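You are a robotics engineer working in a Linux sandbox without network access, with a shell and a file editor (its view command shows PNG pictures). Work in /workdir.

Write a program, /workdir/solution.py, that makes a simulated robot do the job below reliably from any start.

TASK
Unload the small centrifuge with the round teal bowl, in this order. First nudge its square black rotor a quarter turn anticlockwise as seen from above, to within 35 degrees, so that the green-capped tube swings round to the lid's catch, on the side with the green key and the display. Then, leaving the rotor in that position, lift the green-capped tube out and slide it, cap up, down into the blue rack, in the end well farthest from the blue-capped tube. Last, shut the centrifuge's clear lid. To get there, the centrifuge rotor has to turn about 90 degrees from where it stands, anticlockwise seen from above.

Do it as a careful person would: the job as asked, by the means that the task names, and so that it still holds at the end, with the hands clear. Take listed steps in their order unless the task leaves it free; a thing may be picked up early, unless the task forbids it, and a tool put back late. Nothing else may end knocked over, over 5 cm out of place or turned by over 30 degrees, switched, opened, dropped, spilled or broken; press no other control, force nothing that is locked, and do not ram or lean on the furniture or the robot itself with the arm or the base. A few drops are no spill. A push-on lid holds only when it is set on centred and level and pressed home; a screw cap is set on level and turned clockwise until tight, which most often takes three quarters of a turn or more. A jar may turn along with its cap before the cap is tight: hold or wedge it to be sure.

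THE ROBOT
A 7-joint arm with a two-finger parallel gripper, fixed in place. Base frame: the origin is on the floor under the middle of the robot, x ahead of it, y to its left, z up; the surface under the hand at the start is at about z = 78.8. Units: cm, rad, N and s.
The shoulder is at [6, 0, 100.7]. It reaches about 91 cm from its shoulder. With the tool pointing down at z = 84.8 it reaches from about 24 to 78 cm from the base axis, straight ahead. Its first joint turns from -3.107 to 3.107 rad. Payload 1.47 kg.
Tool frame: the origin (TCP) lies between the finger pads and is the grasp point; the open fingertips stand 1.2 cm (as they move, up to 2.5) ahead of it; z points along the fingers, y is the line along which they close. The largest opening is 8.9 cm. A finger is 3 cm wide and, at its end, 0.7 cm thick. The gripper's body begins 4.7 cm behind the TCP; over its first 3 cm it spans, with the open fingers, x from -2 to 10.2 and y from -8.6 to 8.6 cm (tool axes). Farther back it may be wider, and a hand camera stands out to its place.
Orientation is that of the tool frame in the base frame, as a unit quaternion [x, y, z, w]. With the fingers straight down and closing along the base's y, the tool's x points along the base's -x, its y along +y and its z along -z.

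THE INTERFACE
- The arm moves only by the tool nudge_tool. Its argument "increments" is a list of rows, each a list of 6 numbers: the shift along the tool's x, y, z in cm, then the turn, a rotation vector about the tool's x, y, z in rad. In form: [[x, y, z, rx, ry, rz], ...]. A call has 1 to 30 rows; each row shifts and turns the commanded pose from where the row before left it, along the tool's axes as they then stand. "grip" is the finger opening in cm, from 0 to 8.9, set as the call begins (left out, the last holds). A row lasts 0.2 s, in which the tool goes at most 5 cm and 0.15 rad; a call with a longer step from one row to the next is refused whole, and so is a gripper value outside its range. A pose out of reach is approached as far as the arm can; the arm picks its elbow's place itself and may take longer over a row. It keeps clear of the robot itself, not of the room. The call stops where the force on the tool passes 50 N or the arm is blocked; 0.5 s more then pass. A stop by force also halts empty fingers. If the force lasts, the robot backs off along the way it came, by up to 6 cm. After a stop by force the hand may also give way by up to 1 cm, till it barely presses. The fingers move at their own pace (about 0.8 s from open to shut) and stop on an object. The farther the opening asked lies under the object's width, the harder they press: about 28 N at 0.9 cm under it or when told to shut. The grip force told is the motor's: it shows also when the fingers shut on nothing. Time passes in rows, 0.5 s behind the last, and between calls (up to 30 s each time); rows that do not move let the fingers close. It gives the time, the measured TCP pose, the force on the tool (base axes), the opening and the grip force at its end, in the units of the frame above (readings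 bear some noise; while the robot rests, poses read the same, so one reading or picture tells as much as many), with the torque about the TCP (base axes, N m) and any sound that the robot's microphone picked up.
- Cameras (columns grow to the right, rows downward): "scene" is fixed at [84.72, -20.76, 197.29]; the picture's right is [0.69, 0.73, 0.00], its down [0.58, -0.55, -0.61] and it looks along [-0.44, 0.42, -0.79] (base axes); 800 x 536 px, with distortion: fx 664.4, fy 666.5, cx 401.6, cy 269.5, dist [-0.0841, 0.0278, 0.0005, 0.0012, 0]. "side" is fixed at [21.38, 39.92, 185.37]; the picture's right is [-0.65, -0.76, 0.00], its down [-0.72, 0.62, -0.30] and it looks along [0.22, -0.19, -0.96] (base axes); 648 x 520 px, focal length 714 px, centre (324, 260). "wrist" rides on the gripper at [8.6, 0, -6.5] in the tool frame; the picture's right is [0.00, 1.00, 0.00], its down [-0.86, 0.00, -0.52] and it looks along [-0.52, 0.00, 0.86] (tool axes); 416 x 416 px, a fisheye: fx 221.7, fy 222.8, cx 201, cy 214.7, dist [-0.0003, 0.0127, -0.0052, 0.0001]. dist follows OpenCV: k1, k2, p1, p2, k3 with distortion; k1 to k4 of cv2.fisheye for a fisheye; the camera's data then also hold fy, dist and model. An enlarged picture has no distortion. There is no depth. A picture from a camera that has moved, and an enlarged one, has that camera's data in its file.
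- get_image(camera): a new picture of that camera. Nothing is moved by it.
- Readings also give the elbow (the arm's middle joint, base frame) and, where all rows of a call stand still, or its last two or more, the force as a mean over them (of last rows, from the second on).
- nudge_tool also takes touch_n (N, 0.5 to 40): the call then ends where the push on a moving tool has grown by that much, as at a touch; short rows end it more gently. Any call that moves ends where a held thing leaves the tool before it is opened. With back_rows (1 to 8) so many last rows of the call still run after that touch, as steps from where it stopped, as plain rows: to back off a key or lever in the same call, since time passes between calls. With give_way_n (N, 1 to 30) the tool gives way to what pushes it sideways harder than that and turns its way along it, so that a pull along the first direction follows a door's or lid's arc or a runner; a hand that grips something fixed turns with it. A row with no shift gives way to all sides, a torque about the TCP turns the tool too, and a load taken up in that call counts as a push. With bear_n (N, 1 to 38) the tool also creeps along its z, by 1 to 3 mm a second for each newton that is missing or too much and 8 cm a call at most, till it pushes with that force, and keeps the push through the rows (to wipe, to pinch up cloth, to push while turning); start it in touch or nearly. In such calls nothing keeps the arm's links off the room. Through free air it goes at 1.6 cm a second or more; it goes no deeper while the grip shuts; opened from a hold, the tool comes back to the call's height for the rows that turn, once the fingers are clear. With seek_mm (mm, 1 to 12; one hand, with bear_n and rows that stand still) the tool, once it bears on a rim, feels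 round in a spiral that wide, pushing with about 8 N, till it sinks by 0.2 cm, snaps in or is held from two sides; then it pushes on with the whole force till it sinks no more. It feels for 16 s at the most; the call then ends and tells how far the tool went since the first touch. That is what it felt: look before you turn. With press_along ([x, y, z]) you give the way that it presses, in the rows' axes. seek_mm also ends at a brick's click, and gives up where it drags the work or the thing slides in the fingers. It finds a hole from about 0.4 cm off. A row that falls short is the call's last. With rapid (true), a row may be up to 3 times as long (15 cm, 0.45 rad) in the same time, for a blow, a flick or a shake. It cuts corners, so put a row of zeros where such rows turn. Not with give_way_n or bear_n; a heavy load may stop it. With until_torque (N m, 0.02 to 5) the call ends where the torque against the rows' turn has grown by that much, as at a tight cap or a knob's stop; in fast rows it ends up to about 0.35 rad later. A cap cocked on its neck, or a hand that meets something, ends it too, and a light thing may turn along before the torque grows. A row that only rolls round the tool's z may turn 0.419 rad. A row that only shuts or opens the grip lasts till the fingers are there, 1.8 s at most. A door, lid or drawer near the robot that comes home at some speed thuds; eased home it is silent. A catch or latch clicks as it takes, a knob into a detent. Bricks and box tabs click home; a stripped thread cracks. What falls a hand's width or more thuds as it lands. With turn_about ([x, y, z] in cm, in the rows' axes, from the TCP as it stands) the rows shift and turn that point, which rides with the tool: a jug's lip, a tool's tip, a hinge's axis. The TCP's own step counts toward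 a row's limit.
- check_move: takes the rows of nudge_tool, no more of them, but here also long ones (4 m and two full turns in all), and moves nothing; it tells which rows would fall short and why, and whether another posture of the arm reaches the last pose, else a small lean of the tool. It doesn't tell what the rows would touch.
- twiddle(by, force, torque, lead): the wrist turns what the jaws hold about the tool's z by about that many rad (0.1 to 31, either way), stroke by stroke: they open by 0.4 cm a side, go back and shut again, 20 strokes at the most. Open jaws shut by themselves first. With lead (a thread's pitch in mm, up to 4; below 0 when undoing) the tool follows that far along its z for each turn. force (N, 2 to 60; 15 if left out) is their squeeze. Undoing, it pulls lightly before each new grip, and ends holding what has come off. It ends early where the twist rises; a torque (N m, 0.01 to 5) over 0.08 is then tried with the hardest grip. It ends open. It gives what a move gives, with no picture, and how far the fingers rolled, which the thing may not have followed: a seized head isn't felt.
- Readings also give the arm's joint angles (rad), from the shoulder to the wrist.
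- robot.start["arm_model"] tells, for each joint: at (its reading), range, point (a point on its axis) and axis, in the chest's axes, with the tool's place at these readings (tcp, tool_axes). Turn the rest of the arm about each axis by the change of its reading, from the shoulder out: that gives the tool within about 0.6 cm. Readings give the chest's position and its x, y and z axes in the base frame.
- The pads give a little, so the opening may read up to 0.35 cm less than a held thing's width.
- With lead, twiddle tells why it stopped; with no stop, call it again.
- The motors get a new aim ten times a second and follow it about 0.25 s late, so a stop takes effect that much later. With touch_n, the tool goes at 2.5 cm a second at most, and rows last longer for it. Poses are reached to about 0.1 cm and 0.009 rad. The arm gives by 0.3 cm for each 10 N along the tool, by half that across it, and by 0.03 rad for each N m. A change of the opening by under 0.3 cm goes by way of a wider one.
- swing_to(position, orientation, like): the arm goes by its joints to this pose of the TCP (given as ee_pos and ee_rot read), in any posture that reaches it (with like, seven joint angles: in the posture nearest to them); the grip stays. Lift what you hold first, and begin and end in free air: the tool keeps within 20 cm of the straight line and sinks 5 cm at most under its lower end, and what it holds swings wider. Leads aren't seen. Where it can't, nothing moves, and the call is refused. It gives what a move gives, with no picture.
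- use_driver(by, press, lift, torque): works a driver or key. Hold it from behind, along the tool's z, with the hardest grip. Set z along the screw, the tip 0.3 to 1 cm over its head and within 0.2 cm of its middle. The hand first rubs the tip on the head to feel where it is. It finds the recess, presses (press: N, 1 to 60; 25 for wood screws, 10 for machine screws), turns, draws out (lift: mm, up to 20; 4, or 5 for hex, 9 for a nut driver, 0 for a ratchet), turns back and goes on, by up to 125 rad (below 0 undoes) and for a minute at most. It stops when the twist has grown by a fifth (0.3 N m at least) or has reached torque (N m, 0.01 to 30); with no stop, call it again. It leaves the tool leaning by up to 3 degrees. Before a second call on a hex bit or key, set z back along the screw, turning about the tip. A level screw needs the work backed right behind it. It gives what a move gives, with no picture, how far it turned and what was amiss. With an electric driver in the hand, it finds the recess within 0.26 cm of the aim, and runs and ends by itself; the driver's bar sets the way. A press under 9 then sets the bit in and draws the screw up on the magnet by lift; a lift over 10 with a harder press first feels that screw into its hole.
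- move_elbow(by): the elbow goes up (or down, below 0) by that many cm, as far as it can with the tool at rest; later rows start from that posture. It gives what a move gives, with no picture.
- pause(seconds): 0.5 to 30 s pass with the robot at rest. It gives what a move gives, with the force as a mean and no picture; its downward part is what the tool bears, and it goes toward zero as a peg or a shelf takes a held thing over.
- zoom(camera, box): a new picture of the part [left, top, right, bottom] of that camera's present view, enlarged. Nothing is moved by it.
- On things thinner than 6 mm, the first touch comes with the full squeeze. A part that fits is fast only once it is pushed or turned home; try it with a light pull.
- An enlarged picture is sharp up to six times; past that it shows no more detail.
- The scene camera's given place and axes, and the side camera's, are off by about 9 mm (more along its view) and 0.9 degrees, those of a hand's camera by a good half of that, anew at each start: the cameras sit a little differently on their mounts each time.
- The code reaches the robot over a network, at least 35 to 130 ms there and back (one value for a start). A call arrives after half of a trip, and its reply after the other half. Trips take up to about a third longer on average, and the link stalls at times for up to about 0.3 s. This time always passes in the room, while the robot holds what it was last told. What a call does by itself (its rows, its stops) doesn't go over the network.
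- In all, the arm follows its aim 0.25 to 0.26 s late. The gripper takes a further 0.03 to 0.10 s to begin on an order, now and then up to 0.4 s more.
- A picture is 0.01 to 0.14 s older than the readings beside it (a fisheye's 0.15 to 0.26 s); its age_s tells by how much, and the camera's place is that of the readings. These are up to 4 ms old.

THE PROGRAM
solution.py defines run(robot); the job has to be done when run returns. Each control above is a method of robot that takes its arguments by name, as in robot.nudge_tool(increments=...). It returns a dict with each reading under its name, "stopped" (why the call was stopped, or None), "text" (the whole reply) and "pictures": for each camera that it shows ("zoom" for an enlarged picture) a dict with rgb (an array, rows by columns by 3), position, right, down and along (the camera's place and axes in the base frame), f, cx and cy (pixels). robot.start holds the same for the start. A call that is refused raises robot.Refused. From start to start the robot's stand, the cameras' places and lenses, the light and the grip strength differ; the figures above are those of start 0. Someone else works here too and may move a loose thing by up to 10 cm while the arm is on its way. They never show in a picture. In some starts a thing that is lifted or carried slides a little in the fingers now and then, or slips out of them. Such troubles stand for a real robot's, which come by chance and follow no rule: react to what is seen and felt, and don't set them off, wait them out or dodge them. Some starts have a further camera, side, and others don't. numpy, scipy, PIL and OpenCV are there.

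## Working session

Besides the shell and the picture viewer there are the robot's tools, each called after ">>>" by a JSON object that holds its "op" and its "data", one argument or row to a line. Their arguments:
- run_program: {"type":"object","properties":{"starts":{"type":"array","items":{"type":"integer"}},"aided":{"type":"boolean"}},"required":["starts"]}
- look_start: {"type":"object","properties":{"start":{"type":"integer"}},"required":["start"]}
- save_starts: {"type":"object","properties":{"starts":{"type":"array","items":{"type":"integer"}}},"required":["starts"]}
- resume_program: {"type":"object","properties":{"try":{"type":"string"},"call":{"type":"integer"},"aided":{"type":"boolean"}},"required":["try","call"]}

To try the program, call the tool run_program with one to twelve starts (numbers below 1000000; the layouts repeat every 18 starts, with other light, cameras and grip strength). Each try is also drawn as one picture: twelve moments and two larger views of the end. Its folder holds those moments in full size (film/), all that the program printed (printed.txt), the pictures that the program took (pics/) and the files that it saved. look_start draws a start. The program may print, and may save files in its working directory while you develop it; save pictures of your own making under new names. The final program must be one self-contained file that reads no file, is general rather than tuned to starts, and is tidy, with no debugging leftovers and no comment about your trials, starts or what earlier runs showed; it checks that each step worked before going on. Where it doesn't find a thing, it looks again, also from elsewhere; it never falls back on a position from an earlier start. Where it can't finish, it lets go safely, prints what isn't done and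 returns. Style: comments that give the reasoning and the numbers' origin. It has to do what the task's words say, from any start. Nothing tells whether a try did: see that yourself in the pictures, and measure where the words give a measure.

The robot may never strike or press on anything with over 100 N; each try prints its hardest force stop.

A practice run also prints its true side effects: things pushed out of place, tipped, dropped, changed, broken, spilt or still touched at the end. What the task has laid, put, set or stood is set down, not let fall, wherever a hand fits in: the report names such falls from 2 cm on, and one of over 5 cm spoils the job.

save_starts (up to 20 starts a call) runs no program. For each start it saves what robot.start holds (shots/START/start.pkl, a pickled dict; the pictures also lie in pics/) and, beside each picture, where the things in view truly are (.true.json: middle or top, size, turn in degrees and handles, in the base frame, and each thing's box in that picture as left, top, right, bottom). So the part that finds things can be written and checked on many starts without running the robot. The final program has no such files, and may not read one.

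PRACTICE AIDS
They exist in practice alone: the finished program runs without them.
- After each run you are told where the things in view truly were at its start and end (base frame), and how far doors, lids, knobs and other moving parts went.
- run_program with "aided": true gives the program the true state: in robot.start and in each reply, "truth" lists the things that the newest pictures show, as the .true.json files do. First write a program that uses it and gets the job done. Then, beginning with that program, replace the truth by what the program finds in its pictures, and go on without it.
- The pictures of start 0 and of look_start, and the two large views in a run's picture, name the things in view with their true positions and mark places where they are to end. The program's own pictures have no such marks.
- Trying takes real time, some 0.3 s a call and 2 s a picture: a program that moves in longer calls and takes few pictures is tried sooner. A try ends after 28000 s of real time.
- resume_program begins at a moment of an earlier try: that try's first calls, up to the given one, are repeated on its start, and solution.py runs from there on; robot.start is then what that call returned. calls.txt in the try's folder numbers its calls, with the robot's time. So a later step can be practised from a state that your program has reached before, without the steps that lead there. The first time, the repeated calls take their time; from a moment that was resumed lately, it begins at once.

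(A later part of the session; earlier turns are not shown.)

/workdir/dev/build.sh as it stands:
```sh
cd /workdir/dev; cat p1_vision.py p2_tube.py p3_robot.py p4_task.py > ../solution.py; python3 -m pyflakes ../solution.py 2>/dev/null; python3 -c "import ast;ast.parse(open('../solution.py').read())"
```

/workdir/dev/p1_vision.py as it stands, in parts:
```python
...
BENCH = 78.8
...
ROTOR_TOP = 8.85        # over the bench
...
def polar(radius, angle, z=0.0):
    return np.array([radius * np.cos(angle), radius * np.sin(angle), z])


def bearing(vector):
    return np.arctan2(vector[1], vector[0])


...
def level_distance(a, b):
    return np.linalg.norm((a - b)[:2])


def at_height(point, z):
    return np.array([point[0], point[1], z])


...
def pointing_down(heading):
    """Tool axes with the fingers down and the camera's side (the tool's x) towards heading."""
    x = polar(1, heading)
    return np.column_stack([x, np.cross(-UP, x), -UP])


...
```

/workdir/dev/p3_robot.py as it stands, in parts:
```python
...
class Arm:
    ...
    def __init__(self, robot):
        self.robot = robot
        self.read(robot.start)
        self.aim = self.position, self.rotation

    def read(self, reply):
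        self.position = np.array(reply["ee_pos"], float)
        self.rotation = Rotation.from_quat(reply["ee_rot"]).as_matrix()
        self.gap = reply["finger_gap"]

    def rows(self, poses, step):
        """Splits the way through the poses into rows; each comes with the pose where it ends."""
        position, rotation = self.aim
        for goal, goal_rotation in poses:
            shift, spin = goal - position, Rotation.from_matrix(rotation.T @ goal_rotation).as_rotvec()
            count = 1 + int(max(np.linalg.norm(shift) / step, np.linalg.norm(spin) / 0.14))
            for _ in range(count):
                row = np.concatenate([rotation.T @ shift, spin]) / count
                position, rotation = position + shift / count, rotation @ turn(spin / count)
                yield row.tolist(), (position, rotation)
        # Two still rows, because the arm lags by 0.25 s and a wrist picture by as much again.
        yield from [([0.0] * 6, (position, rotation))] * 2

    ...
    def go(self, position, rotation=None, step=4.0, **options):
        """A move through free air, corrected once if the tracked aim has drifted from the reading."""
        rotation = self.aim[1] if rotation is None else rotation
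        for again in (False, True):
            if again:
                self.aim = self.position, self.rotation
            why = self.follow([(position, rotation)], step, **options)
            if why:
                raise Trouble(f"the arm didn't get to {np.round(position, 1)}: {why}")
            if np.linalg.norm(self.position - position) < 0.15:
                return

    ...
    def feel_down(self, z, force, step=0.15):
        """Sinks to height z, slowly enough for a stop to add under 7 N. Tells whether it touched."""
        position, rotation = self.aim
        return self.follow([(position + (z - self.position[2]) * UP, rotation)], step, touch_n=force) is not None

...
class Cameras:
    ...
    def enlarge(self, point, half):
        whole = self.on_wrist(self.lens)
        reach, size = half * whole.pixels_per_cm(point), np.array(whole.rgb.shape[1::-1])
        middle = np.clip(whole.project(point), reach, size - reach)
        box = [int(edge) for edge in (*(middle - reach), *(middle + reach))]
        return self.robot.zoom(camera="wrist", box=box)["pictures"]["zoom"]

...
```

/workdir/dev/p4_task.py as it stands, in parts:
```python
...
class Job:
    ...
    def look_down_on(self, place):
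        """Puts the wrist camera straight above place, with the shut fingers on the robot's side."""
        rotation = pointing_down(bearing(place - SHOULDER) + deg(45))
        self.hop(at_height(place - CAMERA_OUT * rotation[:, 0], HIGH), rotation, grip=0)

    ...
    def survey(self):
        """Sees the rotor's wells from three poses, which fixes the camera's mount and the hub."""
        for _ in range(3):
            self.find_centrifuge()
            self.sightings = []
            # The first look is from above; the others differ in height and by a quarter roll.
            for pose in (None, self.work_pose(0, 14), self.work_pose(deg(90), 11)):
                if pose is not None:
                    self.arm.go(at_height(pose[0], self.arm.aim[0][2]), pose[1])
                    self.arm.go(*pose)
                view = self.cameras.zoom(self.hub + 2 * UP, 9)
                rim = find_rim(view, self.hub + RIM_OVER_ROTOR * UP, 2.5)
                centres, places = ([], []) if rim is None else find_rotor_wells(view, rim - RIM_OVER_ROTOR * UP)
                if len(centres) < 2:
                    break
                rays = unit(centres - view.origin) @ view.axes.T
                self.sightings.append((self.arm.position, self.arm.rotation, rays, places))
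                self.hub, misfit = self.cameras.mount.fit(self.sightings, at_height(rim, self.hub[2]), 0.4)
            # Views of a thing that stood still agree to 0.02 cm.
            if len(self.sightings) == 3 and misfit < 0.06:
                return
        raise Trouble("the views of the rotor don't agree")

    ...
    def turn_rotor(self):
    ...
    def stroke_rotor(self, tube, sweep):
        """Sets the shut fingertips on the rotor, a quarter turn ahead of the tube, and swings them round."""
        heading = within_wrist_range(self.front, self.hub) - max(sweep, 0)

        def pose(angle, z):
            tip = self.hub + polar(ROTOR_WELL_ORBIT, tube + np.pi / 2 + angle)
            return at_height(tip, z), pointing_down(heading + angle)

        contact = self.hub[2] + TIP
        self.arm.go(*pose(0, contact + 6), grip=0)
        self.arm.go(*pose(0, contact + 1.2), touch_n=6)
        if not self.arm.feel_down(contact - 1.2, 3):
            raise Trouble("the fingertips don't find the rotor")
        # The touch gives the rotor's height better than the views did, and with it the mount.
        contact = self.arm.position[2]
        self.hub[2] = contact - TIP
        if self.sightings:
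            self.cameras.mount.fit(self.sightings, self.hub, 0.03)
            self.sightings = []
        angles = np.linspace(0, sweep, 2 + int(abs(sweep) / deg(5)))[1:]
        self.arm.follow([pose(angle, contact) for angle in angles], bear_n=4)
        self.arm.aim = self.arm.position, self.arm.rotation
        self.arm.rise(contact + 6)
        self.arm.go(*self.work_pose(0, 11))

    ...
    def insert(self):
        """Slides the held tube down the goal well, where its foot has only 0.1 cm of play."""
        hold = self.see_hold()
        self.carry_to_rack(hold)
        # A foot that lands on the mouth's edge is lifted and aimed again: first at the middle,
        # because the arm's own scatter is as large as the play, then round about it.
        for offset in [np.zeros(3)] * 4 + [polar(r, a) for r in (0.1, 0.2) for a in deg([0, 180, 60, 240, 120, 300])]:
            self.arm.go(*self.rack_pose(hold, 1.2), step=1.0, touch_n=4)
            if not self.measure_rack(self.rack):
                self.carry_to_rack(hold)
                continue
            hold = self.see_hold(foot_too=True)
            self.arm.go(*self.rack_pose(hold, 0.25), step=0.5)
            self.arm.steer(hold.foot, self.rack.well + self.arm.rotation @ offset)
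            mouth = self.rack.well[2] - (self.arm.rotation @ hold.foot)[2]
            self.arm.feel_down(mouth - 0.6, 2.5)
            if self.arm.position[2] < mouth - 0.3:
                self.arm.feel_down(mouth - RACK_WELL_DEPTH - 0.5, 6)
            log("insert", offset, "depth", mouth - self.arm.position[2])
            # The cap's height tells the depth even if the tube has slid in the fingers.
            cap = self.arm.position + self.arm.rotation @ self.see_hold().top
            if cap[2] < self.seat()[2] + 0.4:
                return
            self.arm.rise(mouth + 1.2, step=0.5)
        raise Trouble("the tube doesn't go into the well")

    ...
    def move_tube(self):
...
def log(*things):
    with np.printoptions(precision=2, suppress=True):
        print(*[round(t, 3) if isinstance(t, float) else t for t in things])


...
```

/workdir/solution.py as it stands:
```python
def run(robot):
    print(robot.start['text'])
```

View /tmp/m.png

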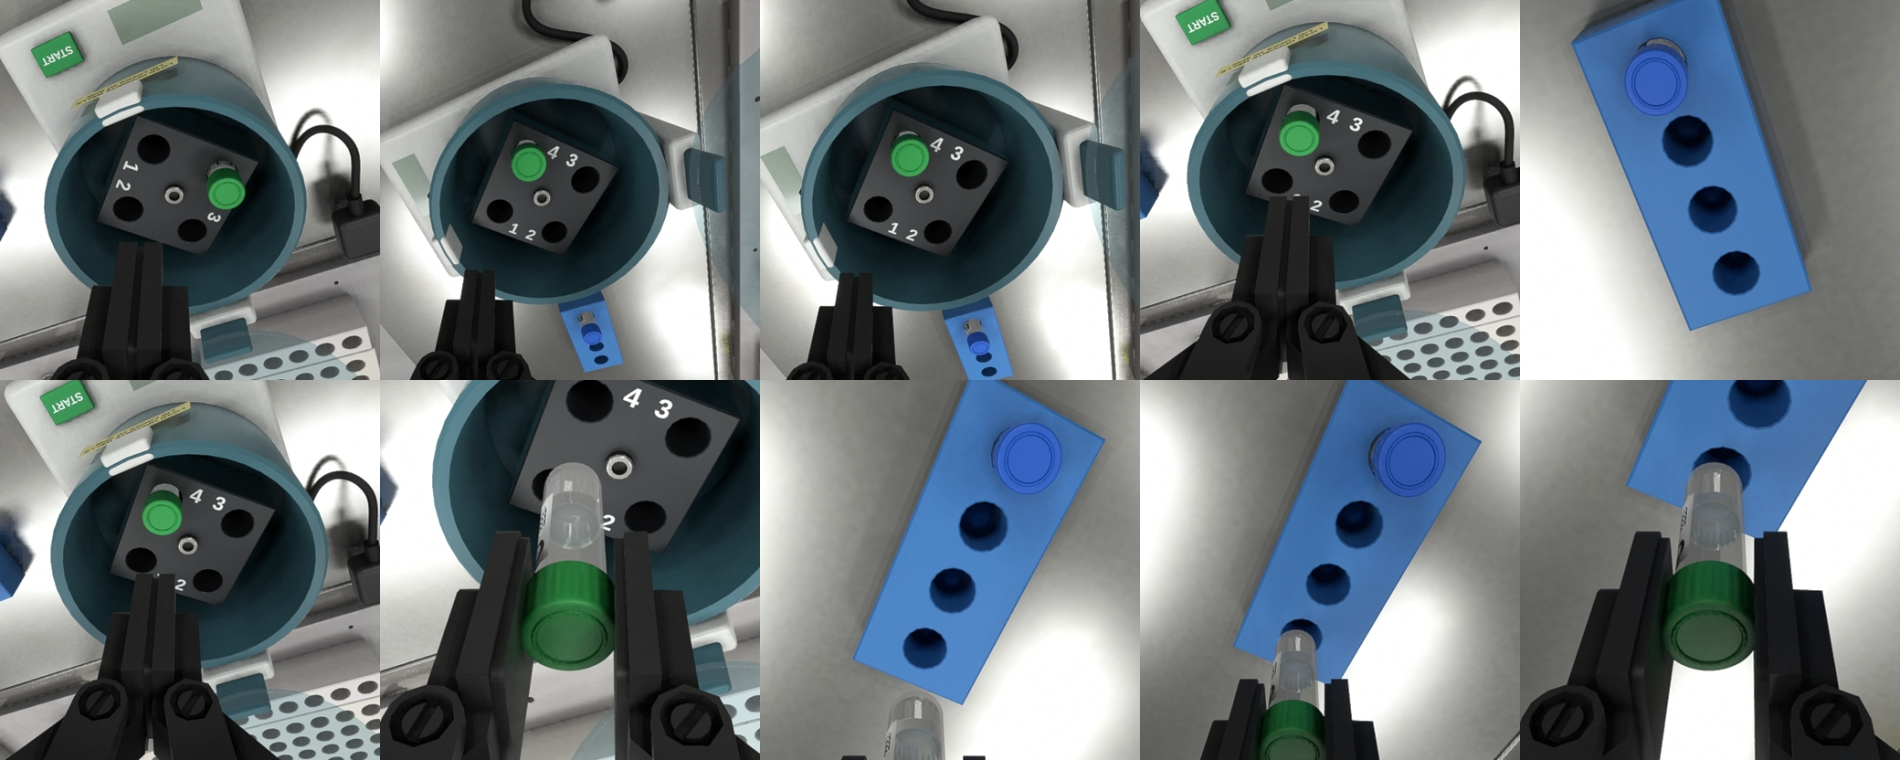

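```bash
cd /workdir/dev; python3 - <<'E'
s=open('p3_robot.py').read()
s=s.replace('''    def rows(self, poses, step):''','''    def resync(self):
        """Takes the reading as the aim, except for a turn that is within the arm's own scatter."""
        drift = Rotation.from_matrix(self.aim[1].T @ self.rotation).magnitude()
        self.aim = self.position, self.aim[1] if drift < 0.014 else self.rotation

    def rows(self, poses, step):''')
s=s.replace('''                self.aim = self.position, self.rotation
                return reply''','''                self.resync()
                return reply''').replace('''            if again:
                self.aim = self.position, self.rotation
''','''            if again:
                self.resync()
''')
open('p3_robot.py','w').write(s)
s=open('p4_task.py').read()
s=s.replace("self.arm.aim = self.arm.position, self.arm.rotation","self.arm.resync()")
s=s.replace("at_height(rim, self.hub[2]), 0.4)","at_height(rim, BENCH + ROTOR_TOP), 0.2)")
s=s.replace('''        self.arm.go(*pose(0, contact + 1.2), touch_n=6)
        if not self.arm.feel_down(contact - 1.2, 3):''','''        self.arm.go(*pose(0, contact + 2), touch_n=6)
        if not self.arm.feel_down(contact - 2, 3):''')
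s=s.replace('''        contact = self.arm.position[2]
''','''        if abs(contact - self.arm.position[2]) > 0.3: log("contact", contact, self.arm.position[2])
        contact = self.arm.position[2]
''').replace('log("insert", offset, "depth", mouth - self.arm.position[2])','log("depth", mouth - self.arm.position[2])')
open('p4_task.py','w').write(s)
E
sh build.sh
```

```text
(no output)
```

>>> {"op": "run_program", "data": {
  "starts": [12,500021,731402,88213,4104,993305,260716,12347,650028,377779]
}}

```text
start 12: the program ran to its end; ended at 147 s after 94 calls; force stops 0; side effects: none; picture: runs/018_start12/film.png
truly, at the start (base frame, cm): centrifuge rotor middle [33.9, 41.1, 85.8], turned to 45.0 degrees (shut 0.0, open 360.0); sample tube middle [31.8, 43.1, 86.9], turned -45.0 degrees; blue rack fourth well top [52.2, 22.7, 79.2], turned -45.0 degrees; centrifuge lid middle [39.7, 46.8, 99.6], turned to 98.8 degrees (shut 0.0, open 100.0); tube cap middle [31.8, 43.1, 89.3], turned -45.0 degrees; centrifuge start key middle [30.1, 32.1, 83.5], slid to -0.0 (shut 0.0, open 0.2); tube cap middle [46.7, 28.2, 84.4], turned -45.0 degrees
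truly, at the end (base frame, cm): centrifuge rotor middle [33.9, 41.0, 85.8], turned to 130.3 degrees (shut 0.0, open 360.0); sample tube middle [52.2, 22.8, 82.0], turned -5.0 degrees; blue rack fourth well top [52.2, 22.7, 79.2], turned -45.0 degrees; centrifuge lid middle [33.6, 40.7, 91.5], turned to -0.0 degrees (shut 0.0, open 100.0); centrifuge start key middle [30.1, 32.1, 83.5], slid to -0.0 (shut 0.0, open 0.2); tube cap middle [46.7, 28.3, 84.4], turned -45.0 degrees; mini centrifuge middle [32.8, 39.9, 85.2], turned -45.0 degrees; sample tube middle [46.7, 28.3, 82.0], turned -45.0 degrees; tube cap middle [52.2, 22.8, 84.4], turned -5.0 degrees; blue tube rack middle [49.4, 25.5, 80.4], turned -45.0 degrees; mini centrifuge cord middle [32.6, 51.5, 80.2]; mini centrifuge plug middle [34.6, 57.3, 80.9], turned -46.0 degrees; tube cap middle [64.7, 46.0, 85.7], turned -75.0 degrees; narrow tube rack middle [48.1, 57.9, 82.0], turned -45.0 degrees; tube cap middle [66.4, 47.6, 85.7], turned -50.0 degrees
truly, parts that move: centrifuge rotor turns from 0 (shut) to 360 (open) degrees: 45 at the start, 45 to 133.3 on the way, 130.3 at the end; centrifuge lid turns from 0 (shut) to 100 (open) degrees: 98.8 at the start, -0 to 98.9 on the way, -0 at the end; centrifuge start key slides from 0 (shut) to 2 (open) mm: -0 at the start, -0 to -0 on the way, -0 at the end; side clamp switch turns from 0 (shut) to 24 (open) degrees: -0 at the start, -0 to -0 on the way, -0 at the end; tube clamp switch turns from 0 (shut) to 24 (open) degrees: -0 at the start, -0 to -0 on the way, -0 at the end; clamp jaw slides from 0 (shut) to 7 (open) mm: -0 at the start, -0 to -0 on the way, -0 at the end
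depth 2.849

start 500021: the program ran to its end; ended at 141 s after 90 calls; force stops 0; side effects: none; picture: runs/018_start500021/film.png
truly, at the start (base frame, cm): centrifuge rotor middle [33.9, 41.1, 85.8], turned to 45.0 degrees (shut 0.0, open 360.0); sample tube middle [31.8, 43.1, 86.9], turned -45.0 degrees; blue rack fourth well top [52.2, 22.7, 79.2], turned -45.0 degrees; centrifuge lid middle [39.7, 46.8, 99.6], turned to 98.8 degrees (shut 0.0, open 100.0); tube cap middle [46.7, 28.2, 84.4], turned -45.0 degrees
truly, at the end (base frame, cm): centrifuge rotor middle [33.9, 41.0, 85.8], turned to 137.1 degrees (shut 0.0, open 360.0); sample tube middle [52.4, 22.7, 82.0], turned 0.0 degrees; blue rack fourth well top [52.3, 22.7, 79.2], turned -45.0 degrees; centrifuge lid middle [33.6, 40.7, 91.5], turned to -0.0 degrees (shut 0.0, open 100.0); centrifuge start key middle [30.1, 32.1, 83.5], slid to -0.0 (shut 0.0, open 0.2); tube cap middle [46.8, 28.2, 84.4], turned -45.0 degrees; mini centrifuge middle [32.8, 39.9, 85.2], turned -45.0 degrees; sample tube middle [46.8, 28.2, 82.0], turned -45.0 degrees; tube cap middle [52.4, 22.7, 84.4], turned 0.0 degrees; blue tube rack middle [49.5, 25.5, 80.4], turned -45.0 degrees; mini centrifuge cord middle [32.6, 51.5, 80.2]; mini centrifuge plug middle [34.6, 57.3, 80.9], turned -46.0 degrees; tube cap middle [64.7, 46.0, 85.7], turned -75.0 degrees; narrow tube rack middle [48.1, 57.9, 82.0], turned -45.0 degrees; tube cap middle [66.4, 47.6, 85.7], turned -50.0 degrees
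truly, parts that move: centrifuge rotor turns from 0 (shut) to 360 (open) degrees: 45 at the start, 45 to 137.4 on the way, 137.1 at the end; centrifuge lid turns from 0 (shut) to 100 (open) degrees: 98.8 at the start, -0 to 98.9 on the way, -0 at the end; centrifuge start key slides from 0 (shut) to 2 (open) mm: -0 at the start, -0 to -0 on the way, -0 at the end; side clamp switch turns from 0 (shut) to 24 (open) degrees: -0 at the start, -0 to -0 on the way, -0 at the end; tube clamp switch turns from 0 (shut) to 24 (open) degrees: -0 at the start, -0 to -0 on the way, -0 at the end; clamp jaw slides from 0 (shut) to 7 (open) mm: -0 at the start, -0 to -0 on the way, -0 at the end
depth 0.556
depth 0.527
depth 2.909

start 731402: the program ran to its end; ended at 155 s after 104 calls; force stops 0; side effects: none; picture: runs/018_start731402/film.png
truly, at the start (base frame, cm): centrifuge rotor middle [33.9, 41.1, 85.8], turned to 45.0 degrees (shut 0.0, open 360.0); sample tube middle [31.8, 43.1, 86.9], turned -45.0 degrees; blue rack fourth well top [52.2, 22.7, 79.2], turned -45.0 degrees; centrifuge lid middle [39.7, 46.8, 99.6], turned to 98.8 degrees (shut 0.0, open 100.0)
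truly, at the end (base frame, cm): centrifuge rotor middle [33.9, 41.0, 85.8], turned to 134.9 degrees (shut 0.0, open 360.0); sample tube middle [52.3, 22.7, 82.0], turned -3.0 degrees; blue rack fourth well top [52.3, 22.7, 79.2], turned -45.0 degrees; centrifuge lid middle [33.6, 40.7, 91.5], turned to -0.0 degrees (shut 0.0, open 100.0); centrifuge start key middle [30.1, 32.1, 83.5], slid to -0.0 (shut 0.0, open 0.2); tube cap middle [46.7, 28.2, 84.4], turned -45.0 degrees; mini centrifuge middle [32.8, 39.9, 85.2], turned -45.0 degrees; sample tube middle [46.7, 28.2, 82.0], turned -45.0 degrees; tube cap middle [52.3, 22.7, 84.4], turned -3.0 degrees; blue tube rack middle [49.5, 25.5, 80.4], turned -45.0 degrees; mini centrifuge cord middle [32.6, 51.5, 80.2]; mini centrifuge plug middle [34.6, 57.3, 80.9], turned -46.0 degrees; tube cap middle [64.7, 46.0, 85.7], turned -75.0 degrees; narrow tube rack middle [48.1, 57.9, 82.0], turned -45.0 degrees; tube cap middle [66.4, 47.6, 85.7], turned -50.0 degrees
truly, parts that move: centrifuge rotor turns from 0 (shut) to 360 (open) degrees: 45 at the start, 45 to 135.1 on the way, 134.9 at the end; centrifuge lid turns from 0 (shut) to 100 (open) degrees: 98.8 at the start, -0 to 98.9 on the way, -0 at the end; centrifuge start key slides from 0 (shut) to 2 (open) mm: -0 at the start, -0 to -0 on the way, -0 at the end; side clamp switch turns from 0 (shut) to 24 (open) degrees: -0 at the start, -0 to -0 on the way, -0 at the end; tube clamp switch turns from 0 (shut) to 24 (open) degrees: -0 at the start, -0 to -0 on the way, -0 at the end; clamp jaw slides from 0 (shut) to 7 (open) mm: -0 at the start, -0 to -0 on the way, -0 at the end
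depth 0.074
depth 2.84

start 88213: the program ran to its end; ended at 136 s after 91 calls; force stops 0; side effects: none; picture: runs/018_start88213/film.png
truly, at the start (base frame, cm): centrifuge rotor middle [33.9, 41.1, 85.8], turned to 45.0 degrees (shut 0.0, open 360.0); sample tube middle [31.8, 43.1, 86.9], turned -45.0 degrees; blue rack fourth well top [52.2, 22.7, 79.2], turned -45.0 degrees; centrifuge lid middle [39.7, 46.8, 99.6], turned to 98.8 degrees (shut 0.0, open 100.0); tube cap middle [31.8, 43.1, 89.3], turned -45.0 degrees; centrifuge start key middle [30.1, 32.1, 83.5], slid to -0.0 (shut 0.0, open 0.2)
truly, at the end (base frame, cm): centrifuge rotor middle [33.9, 41.0, 85.8], turned to 132.6 degrees (shut 0.0, open 360.0); sample tube middle [52.3, 22.9, 82.0], turned -4.0 degrees; blue rack fourth well top [52.2, 22.8, 79.2], turned -45.0 degrees; centrifuge lid middle [33.6, 40.7, 91.5], turned to -0.0 degrees (shut 0.0, open 100.0); centrifuge start key middle [30.1, 32.1, 83.5], slid to -0.0 (shut 0.0, open 0.2); tube cap middle [46.6, 28.3, 84.4], turned -45.0 degrees; mini centrifuge middle [32.8, 39.9, 85.2], turned -45.0 degrees; sample tube middle [46.6, 28.3, 82.0], turned -45.0 degrees; tube cap middle [52.3, 22.9, 84.4], turned -4.0 degrees; blue tube rack middle [49.4, 25.6, 80.4], turned -45.0 degrees; mini centrifuge cord middle [32.6, 51.5, 80.2]; mini centrifuge plug middle [34.6, 57.3, 80.9], turned -46.0 degrees; tube cap middle [64.7, 46.0, 85.7], turned -75.0 degrees; narrow tube rack middle [48.1, 57.9, 82.0], turned -45.0 degrees; tube cap middle [66.4, 47.6, 85.7], turned -50.0 degrees
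truly, parts that move: centrifuge rotor turns from 0 (shut) to 360 (open) degrees: 45 at the start, 44.8 to 134.5 on the way, 132.6 at the end; centrifuge lid turns from 0 (shut) to 100 (open) degrees: 98.8 at the start, -0 to 98.9 on the way, -0 at the end; centrifuge start key slides from 0 (shut) to 2 (open) mm: -0 at the start, -0 to -0 on the way, -0 at the end; side clamp switch turns from 0 (shut) to 24 (open) degrees: -0 at the start, -0 to -0 on the way, -0 at the end; tube clamp switch turns from 0 (shut) to 24 (open) degrees: -0 at the start, -0 to -0 on the way, -0 at the end; clamp jaw slides from 0 (shut) to 7 (open) mm: -0 at the start, -0 to -0 on the way, -0 at the end
depth 2.861

start 4104: the program ran to its end; ended at 130 s after 82 calls; force stops 0; side effects: none; picture: runs/018_start4104/film.png
truly, at the start (base frame, cm): centrifuge rotor middle [37.5, 37.5, 85.8], turned to 45.0 degrees (shut 0.0, open 360.0); sample tube middle [35.4, 39.6, 86.9], turned -45.0 degrees; blue rack fourth well top [55.8, 19.2, 79.2], turned -45.0 degrees; centrifuge lid middle [43.2, 43.3, 99.6], turned to 98.8 degrees (shut 0.0, open 100.0); tube cap middle [35.4, 39.6, 89.3], turned -45.0 degrees; tube cap middle [50.3, 24.7, 84.4], turned -45.0 degrees; centrifuge start key middle [33.7, 28.6, 83.5], slid to -0.0 (shut 0.0, open 0.2); sample tube middle [50.3, 24.7, 82.0], turned -45.0 degrees; mini centrifuge middle [36.3, 36.4, 85.2], turned -45.0 degrees; blue tube rack middle [53.0, 21.9, 80.4], turned -45.0 degrees; tube cap middle [68.3, 42.4, 85.7], turned -75.0 degrees; mini centrifuge cord middle [36.2, 47.9, 80.2]; tube cap middle [69.9, 44.1, 85.7], turned -50.0 degrees
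truly, at the end (base frame, cm): centrifuge rotor middle [37.5, 37.5, 85.8], turned to 136.0 degrees (shut 0.0, open 360.0); sample tube middle [55.9, 19.2, 82.0], turned 4.0 degrees; blue rack fourth well top [55.8, 19.1, 79.2], turned -45.0 degrees; centrifuge lid middle [37.1, 37.2, 91.5], turned to -0.0 degrees (shut 0.0, open 100.0); centrifuge start key middle [33.7, 28.6, 83.5], slid to -0.0 (shut 0.0, open 0.2); tube cap middle [50.3, 24.7, 84.4], turned -45.0 degrees; mini centrifuge middle [36.3, 36.4, 85.2], turned -45.0 degrees; sample tube middle [50.3, 24.7, 82.0], turned -45.0 degrees; tube cap middle [55.9, 19.2, 84.4], turned 4.0 degrees; blue tube rack middle [53.0, 21.9, 80.4], turned -45.0 degrees; mini centrifuge cord middle [36.2, 47.9, 80.2]; mini centrifuge plug middle [38.1, 53.7, 80.9], turned -46.0 degrees; narrow tube rack middle [51.7, 54.4, 82.0], turned -45.0 degrees; tube cap middle [68.3, 42.4, 85.7], turned -75.0 degrees
truly, parts that move: centrifuge rotor turns from 0 (shut) to 360 (open) degrees: 45 at the start, 45 to 136.6 on the way, 136 at the end; centrifuge lid turns from 0 (shut) to 100 (open) degrees: 98.8 at the start, -0 to 98.9 on the way, -0 at the end; centrifuge start key slides from 0 (shut) to 2 (open) mm: -0 at the start, -0 to -0 on the way, -0 at the end; side clamp switch turns from 0 (shut) to 24 (open) degrees: -0 at the start, -0 to -0 on the way, -0 at the end; tube clamp switch turns from 0 (shut) to 24 (open) degrees: -0 at the start, -0 to -0 on the way, -0 at the end; clamp jaw slides from 0 (shut) to 7 (open) mm: -0 at the start, -0 to -0 on the way, -0 at the end
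depth 2.909

start 993305: the program ran to its end; ended at 134 s after 89 calls; force stops 0; side effects: none; picture: runs/018_start993305/film.png
truly, at the start (base frame, cm): centrifuge rotor middle [33.9, 41.0, 85.8], turned to 45.0 degrees (shut 0.0, open 360.0); sample tube middle [31.8, 43.1, 86.9], turned -45.0 degrees; blue rack fourth well top [52.3, 22.7, 79.2], turned -45.0 degrees; centrifuge lid middle [39.7, 46.8, 99.6], turned to 98.8 degrees (shut 0.0, open 100.0); tube cap middle [31.8, 43.1, 89.3], turned -45.0 degrees
truly, at the end (base frame, cm): centrifuge rotor middle [33.9, 41.0, 85.8], turned to 134.8 degrees (shut 0.0, open 360.0); sample tube middle [52.2, 22.7, 82.0], turned -3.0 degrees; blue rack fourth well top [52.2, 22.7, 79.2], turned -45.0 degrees; centrifuge lid middle [33.6, 40.7, 91.5], turned to -0.0 degrees (shut 0.0, open 100.0); centrifuge start key middle [30.1, 32.1, 83.5], slid to -0.0 (shut 0.0, open 0.2); tube cap middle [46.7, 28.2, 84.4], turned -45.0 degrees; mini centrifuge middle [32.8, 39.9, 85.2], turned -45.0 degrees; sample tube middle [46.7, 28.2, 82.0], turned -45.0 degrees; tube cap middle [52.2, 22.7, 84.4], turned -3.0 degrees; blue tube rack middle [49.4, 25.5, 80.4], turned -45.0 degrees; mini centrifuge cord middle [32.6, 51.4, 80.2]; mini centrifuge plug middle [34.6, 57.3, 80.9], turned -46.0 degrees; tube cap middle [64.7, 45.9, 85.7], turned -75.0 degrees; narrow tube rack middle [48.1, 57.9, 82.0], turned -45.0 degrees; tube cap middle [66.4, 47.6, 85.7], turned -50.0 degrees
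truly, parts that move: centrifuge rotor turns from 0 (shut) to 360 (open) degrees: 45 at the start, 44.5 to 135.6 on the way, 134.8 at the end; centrifuge lid turns from 0 (shut) to 100 (open) degrees: 98.8 at the start, -0 to 98.9 on the way, -0 at the end; centrifuge start key slides from 0 (shut) to 2 (open) mm: -0 at the start, -0 to -0 on the way, -0 at the end; side clamp switch turns from 0 (shut) to 24 (open) degrees: -0 at the start, -0 to -0 on the way, -0 at the end; tube clamp switch turns from 0 (shut) to 24 (open) degrees: -0 at the start, -0 to -0 on the way, -0 at the end; clamp jaw slides from 0 (shut) to 7 (open) mm: -0 at the start, -0 to -0 on the way, -0 at the end
depth 2.863

start 260716: the program ran to its end; ended at 131 s after 83 calls; force stops 0; side effects: none; picture: runs/018_start260716/film.png
truly, at the start (base frame, cm): centrifuge rotor middle [37.5, 44.6, 85.8], turned to 45.0 degrees (shut 0.0, open 360.0); sample tube middle [35.4, 46.7, 86.9], turned -45.0 degrees; blue rack fourth well top [55.8, 26.2, 79.2], turned -45.0 degrees; centrifuge lid middle [43.2, 50.3, 99.6], turned to 98.8 degrees (shut 0.0, open 100.0); tube cap middle [35.4, 46.7, 89.3], turned -45.0 degrees
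truly, at the end (base frame, cm): centrifuge rotor middle [37.5, 44.6, 85.8], turned to 137.7 degrees (shut 0.0, open 360.0); sample tube middle [55.7, 26.3, 82.0], turned 2.0 degrees; blue rack fourth well top [55.7, 26.3, 79.2], turned -45.0 degrees; centrifuge lid middle [37.1, 44.2, 91.5], turned to -0.0 degrees (shut 0.0, open 100.0); centrifuge start key middle [33.7, 35.7, 83.5], slid to -0.0 (shut 0.0, open 0.2); tube cap middle [50.2, 31.8, 84.4], turned -45.0 degrees; mini centrifuge middle [36.3, 43.4, 85.2], turned -45.0 degrees; sample tube middle [50.2, 31.8, 82.0], turned -45.0 degrees; tube cap middle [55.7, 26.3, 84.4], turned 2.0 degrees; blue tube rack middle [53.0, 29.0, 80.4], turned -45.0 degrees; mini centrifuge cord middle [36.2, 55.0, 80.2]; mini centrifuge plug middle [38.1, 60.8, 80.9], turned -46.0 degrees; tube cap middle [68.3, 49.5, 85.7], turned -75.0 degrees; narrow tube rack middle [51.7, 61.4, 82.0], turned -45.0 degrees; tube cap middle [69.9, 51.1, 85.7], turned -50.0 degrees
truly, parts that move: centrifuge rotor turns from 0 (shut) to 360 (open) degrees: 45 at the start, 45 to 138.8 on the way, 137.7 at the end; centrifuge lid turns from 0 (shut) to 100 (open) degrees: 98.8 at the start, -0 to 98.9 on the way, -0 at the end; centrifuge start key slides from 0 (shut) to 2 (open) mm: -0 at the start, -0 to -0 on the way, -0 at the end; side clamp switch turns from 0 (shut) to 24 (open) degrees: -0 at the start, -0 to -0 on the way, -0 at the end; tube clamp switch turns from 0 (shut) to 24 (open) degrees: -0 at the start, -0 to -0 on the way, -0 at the end; clamp jaw slides from 0 (shut) to 7 (open) mm: -0 at the start, -0 to -0 on the way, -0 at the end
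depth 2.867

start 12347: the program ran to its end; ended at 132 s after 83 calls; force stops 0; side effects: none; picture: runs/018_start12347/film.png
truly, at the start (base frame, cm): centrifuge rotor middle [33.9, 41.1, 85.8], turned to 45.0 degrees (shut 0.0, open 360.0); sample tube middle [31.8, 43.1, 86.9], turned -45.0 degrees; blue rack fourth well top [52.2, 22.7, 79.2], turned -45.0 degrees; centrifuge lid middle [39.7, 46.8, 99.6], turned to 98.8 degrees (shut 0.0, open 100.0); tube cap middle [31.8, 43.1, 89.3], turned -45.0 degrees; centrifuge start key middle [30.1, 32.1, 83.5], slid to -0.0 (shut 0.0, open 0.2)
truly, at the end (base frame, cm): centrifuge rotor middle [33.9, 41.0, 85.8], turned to 137.1 degrees (shut 0.0, open 360.0); sample tube middle [52.3, 22.7, 82.0], turned -1.0 degrees; blue rack fourth well top [52.2, 22.7, 79.2], turned -45.0 degrees; centrifuge lid middle [33.6, 40.7, 91.5], turned to -0.0 degrees (shut 0.0, open 100.0); centrifuge start key middle [30.1, 32.1, 83.5], slid to -0.0 (shut 0.0, open 0.2); tube cap middle [46.7, 28.2, 84.4], turned -45.0 degrees; mini centrifuge middle [32.8, 39.9, 85.2], turned -45.0 degrees; sample tube middle [46.7, 28.2, 82.0], turned -45.0 degrees; tube cap middle [52.3, 22.7, 84.4], turned -1.0 degrees; blue tube rack middle [49.5, 25.5, 80.4], turned -45.0 degrees; mini centrifuge cord middle [32.6, 51.5, 80.2]; mini centrifuge plug middle [34.6, 57.3, 80.9], turned -46.0 degrees; tube cap middle [64.7, 46.0, 85.7], turned -75.0 degrees; narrow tube rack middle [48.1, 57.9, 82.0], turned -45.0 degrees; tube cap middle [66.4, 47.6, 85.7], turned -50.0 degrees
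truly, parts that move: centrifuge rotor turns from 0 (shut) to 360 (open) degrees: 45 at the start, 44.4 to 137.2 on the way, 137.1 at the end; centrifuge lid turns from 0 (shut) to 100 (open) degrees: 98.8 at the start, -0 to 98.9 on the way, -0 at the end; centrifuge start key slides from 0 (shut) to 2 (open) mm: -0 at the start, -0 to -0 on the way, -0 at the end; side clamp switch turns from 0 (shut) to 24 (open) degrees: -0 at the start, -0 to -0 on the way, -0 at the end; tube clamp switch turns from 0 (shut) to 24 (open) degrees: -0 at the start, -0 to -0 on the way, -0 at the end; clamp jaw slides from 0 (shut) to 7 (open) mm: -0 at the start, -0 to -0 on the way, -0 at the end
depth 2.921

start 650028: the program ran to its end; ended at 137 s after 87 calls; force stops 0; side effects: none; picture: runs/018_start650028/film.png
truly, at the start (base frame, cm): centrifuge rotor middle [33.9, 41.1, 85.8], turned to 45.0 degrees (shut 0.0, open 360.0); sample tube middle [31.8, 43.1, 86.9], turned -45.0 degrees; blue rack fourth well top [52.2, 22.7, 79.2], turned -45.0 degrees; centrifuge lid middle [39.7, 46.8, 99.6], turned to 98.8 degrees (shut 0.0, open 100.0); tube cap middle [31.8, 43.1, 89.3], turned -45.0 degrees; centrifuge start key middle [30.1, 32.1, 83.5], slid to -0.0 (shut 0.0, open 0.2); mini centrifuge middle [32.8, 39.9, 85.2], turned -45.0 degrees
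truly, at the end (base frame, cm): centrifuge rotor middle [33.9, 41.0, 85.8], turned to 135.8 degrees (shut 0.0, open 360.0); sample tube middle [52.4, 22.7, 82.0], turned -2.0 degrees; blue rack fourth well top [52.3, 22.7, 79.2], turned -45.0 degrees; centrifuge lid middle [33.6, 40.7, 91.5], turned to -0.0 degrees (shut 0.0, open 100.0); centrifuge start key middle [30.1, 32.1, 83.5], slid to -0.0 (shut 0.0, open 0.2); tube cap middle [46.8, 28.2, 84.4], turned -45.0 degrees; mini centrifuge middle [32.8, 39.9, 85.2], turned -45.0 degrees; sample tube middle [46.8, 28.2, 82.0], turned -45.0 degrees; tube cap middle [52.4, 22.7, 84.4], turned -2.0 degrees; blue tube rack middle [49.6, 25.5, 80.4], turned -45.0 degrees; mini centrifuge cord middle [32.6, 51.5, 80.2]; mini centrifuge plug middle [34.6, 57.3, 80.9], turned -46.0 degrees; tube cap middle [64.7, 46.0, 85.7], turned -75.0 degrees; narrow tube rack middle [48.1, 57.9, 82.0], turned -45.0 degrees; tube cap middle [66.4, 47.6, 85.7], turned -50.0 degrees
truly, parts that move: centrifuge rotor turns from 0 (shut) to 360 (open) degrees: 45 at the start, 45 to 136.3 on the way, 135.8 at the end; centrifuge lid turns from 0 (shut) to 100 (open) degrees: 98.8 at the start, -0 to 98.9 on the way, -0 at the end; centrifuge start key slides from 0 (shut) to 2 (open) mm: -0 at the start, -0 to -0 on the way, -0 at the end; side clamp switch turns from 0 (shut) to 24 (open) degrees: -0 at the start, -0 to -0 on the way, -0 at the end; tube clamp switch turns from 0 (shut) to 24 (open) degrees: -0 at the start, -0 to -0 on the way, -0 at the end; clamp jaw slides from 0 (shut) to 7 (open) mm: -0 at the start, -0 to -0 on the way, -0 at the end
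depth 2.889

start 377779: the program ran to its end; ended at 125 s after 81 calls; force stops 0; side effects: none; picture: runs/018_start377779/film.png
truly, at the start (base frame, cm): centrifuge rotor middle [33.9, 41.1, 85.8], turned to 45.0 degrees (shut 0.0, open 360.0); sample tube middle [31.8, 43.1, 86.9], turned -45.0 degrees; blue rack fourth well top [52.2, 22.7, 79.2], turned -45.0 degrees; centrifuge lid middle [39.7, 46.8, 99.6], turned to 98.8 degrees (shut 0.0, open 100.0)
truly, at the end (base frame, cm): centrifuge rotor middle [33.9, 41.0, 85.8], turned to 131.4 degrees (shut 0.0, open 360.0); sample tube middle [52.3, 22.7, 82.0], turned -5.0 degrees; blue rack fourth well top [52.3, 22.7, 79.2], turned -45.0 degrees; centrifuge lid middle [33.6, 40.7, 91.5], turned to -0.0 degrees (shut 0.0, open 100.0); centrifuge start key middle [30.1, 32.1, 83.5], slid to -0.0 (shut 0.0, open 0.2); tube cap middle [46.7, 28.2, 84.4], turned -45.0 degrees; mini centrifuge middle [32.8, 39.9, 85.2], turned -45.0 degrees; sample tube middle [46.7, 28.2, 82.0], turned -45.0 degrees; tube cap middle [52.3, 22.7, 84.4], turned -5.0 degrees; blue tube rack middle [49.5, 25.5, 80.4], turned -45.0 degrees; mini centrifuge cord middle [32.6, 51.5, 80.2]; mini centrifuge plug middle [34.6, 57.3, 80.9], turned -46.0 degrees; tube cap middle [64.7, 46.0, 85.7], turned -75.0 degrees; narrow tube rack middle [48.1, 57.9, 82.0], turned -45.0 degrees; tube cap middle [66.4, 47.6, 85.7], turned -50.0 degrees
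truly, parts that move: centrifuge rotor turns from 0 (shut) to 360 (open) degrees: 45 at the start, 45 to 132.7 on the way, 131.4 at the end; centrifuge lid turns from 0 (shut) to 100 (open) degrees: 98.8 at the start, -0 to 98.9 on the way, -0 at the end; centrifuge start key slides from 0 (shut) to 2 (open) mm: -0 at the start, -0 to -0 on the way, -0 at the end; side clamp switch turns from 0 (shut) to 24 (open) degrees: -0 at the start, -0 to -0 on the way, -0 at the end; tube clamp switch turns from 0 (shut) to 24 (open) degrees: -0 at the start, -0 to -0 on the way, -0 at the end; clamp jaw slides from 0 (shut) to 7 (open) mm: -0 at the start, -0 to -0 on the way, -0 at the end
depth 2.874
```

```bash
cd /workdir; cp solution.py dev/good_v1.py; cat > dev/harness.py <<'E'


# ======== TEST HARNESS (never part of the final program)
import pickle
class Dropper:
    """Lets the tube go after the TCP has travelled `at` cm with it."""
    def __init__(s,robot,at): s.r=robot; s.at=list(at); s.gone=0; s.gap=9; s.start=robot.start; s.Refused=robot.Refused
    def __getattr__(s,n): return getattr(s.r,n)
    def nudge_tool(s,increments,**kw):
        if s.at and 1.2<s.gap<2.4 and 'grip' not in kw:
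            for i,row in enumerate(increments):
                s.gone+=np.linalg.norm(row[:3])
                if s.gone>s.at[0]:
                    s.at.pop(0); s.gone=0
                    s.r.nudge_tool(increments=increments[:i+1],**kw); s.r.nudge_tool(increments=[[0]*6],grip=2.5)
                    rep=s.r.nudge_tool(increments=[[0]*6],grip=0); rep['stopped']='the held thing left the tool'; s.gap=rep['finger_gap']
                    print('DROP at',rep['ee_pos']); return rep
        rep=s.r.nudge_tool(increments=increments,**kw); s.gap=rep['finger_gap']; return rep
def pick(robot,options): return options[KEYS.index(round(robot.start['ee_pos'][0]))%len(options)]
KEYS=[3,21,32,16,20,11,36,28,24,30,17,27,1,12,38]   # starts 0,1,2,3,4,5,7,8,9,10,11,14,15,16,17
E
cat dev/good_v1.py dev/harness.py > solution.py; cat >> solution.py <<'E'
def run(robot):
    at=pick(robot,[5,8,12,14,17,22,30,41]); r=Dropper(robot,[at]); job=Job(r); arm=job.arm; cams=job.cameras
    job.turn_rotor()
    try: job.move_tube()
    except Trouble as e: pass
    L=[]
    def shot(tag,P=None,half=5):
        rep=robot.get_image(camera='wrist'); e=dict(tag=tag,full=rep['pictures']['wrist'],p=arm.position,R=arm.rotation,truth=rep['truth'])
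        if P is not None: e['zoom']=cams.enlarge(P,half)
        L.append(e); return rep['truth']
    def cap(T):
        c=[t for t in T if t['name']=='tube cap' and t['centre'][0]<64 and level_distance(np.array(t['centre']),job.rack.well+polar(7.8,job.rack.direction))>1]
        return c
    mid=(job.hub+job.rack.well)/2; job.look_down_on(mid); T=shot('mid'); job.look_down_on(job.hub); T=T+shot('hub',job.hub,10)
    c=cap(T); print(at,[(t['name'],t['centre'],t['tilt']) for t in T if t['name'] in('sample tube','tube cap') and c and np.linalg.norm(np.array(t['centre'])-c[0]['centre'])<3][:2])
    if c:
        P=np.array(c[0]['centre']); job.look_down_on(P); shot('over',P,7)
        for k,h in enumerate((45,135)):
            R=pointing_down(bearing(P-SHOULDER)+deg(h)); z=HIGH if level_distance(P,job.hub)<20 else 98
            job.hop(at_height(P-4*R[:,0],z),R); shot('close%d'%k,P,7)
    pickle.dump(dict(L=L,mount=cams.mount.error,off=cams.mount.offset,axes=cams.mount.axes,gain=cams.gain,hub=job.hub,front=job.front,rack=tuple(job.rack)),open('L.pkl','wb'))
E
```

```text
(no output)
```

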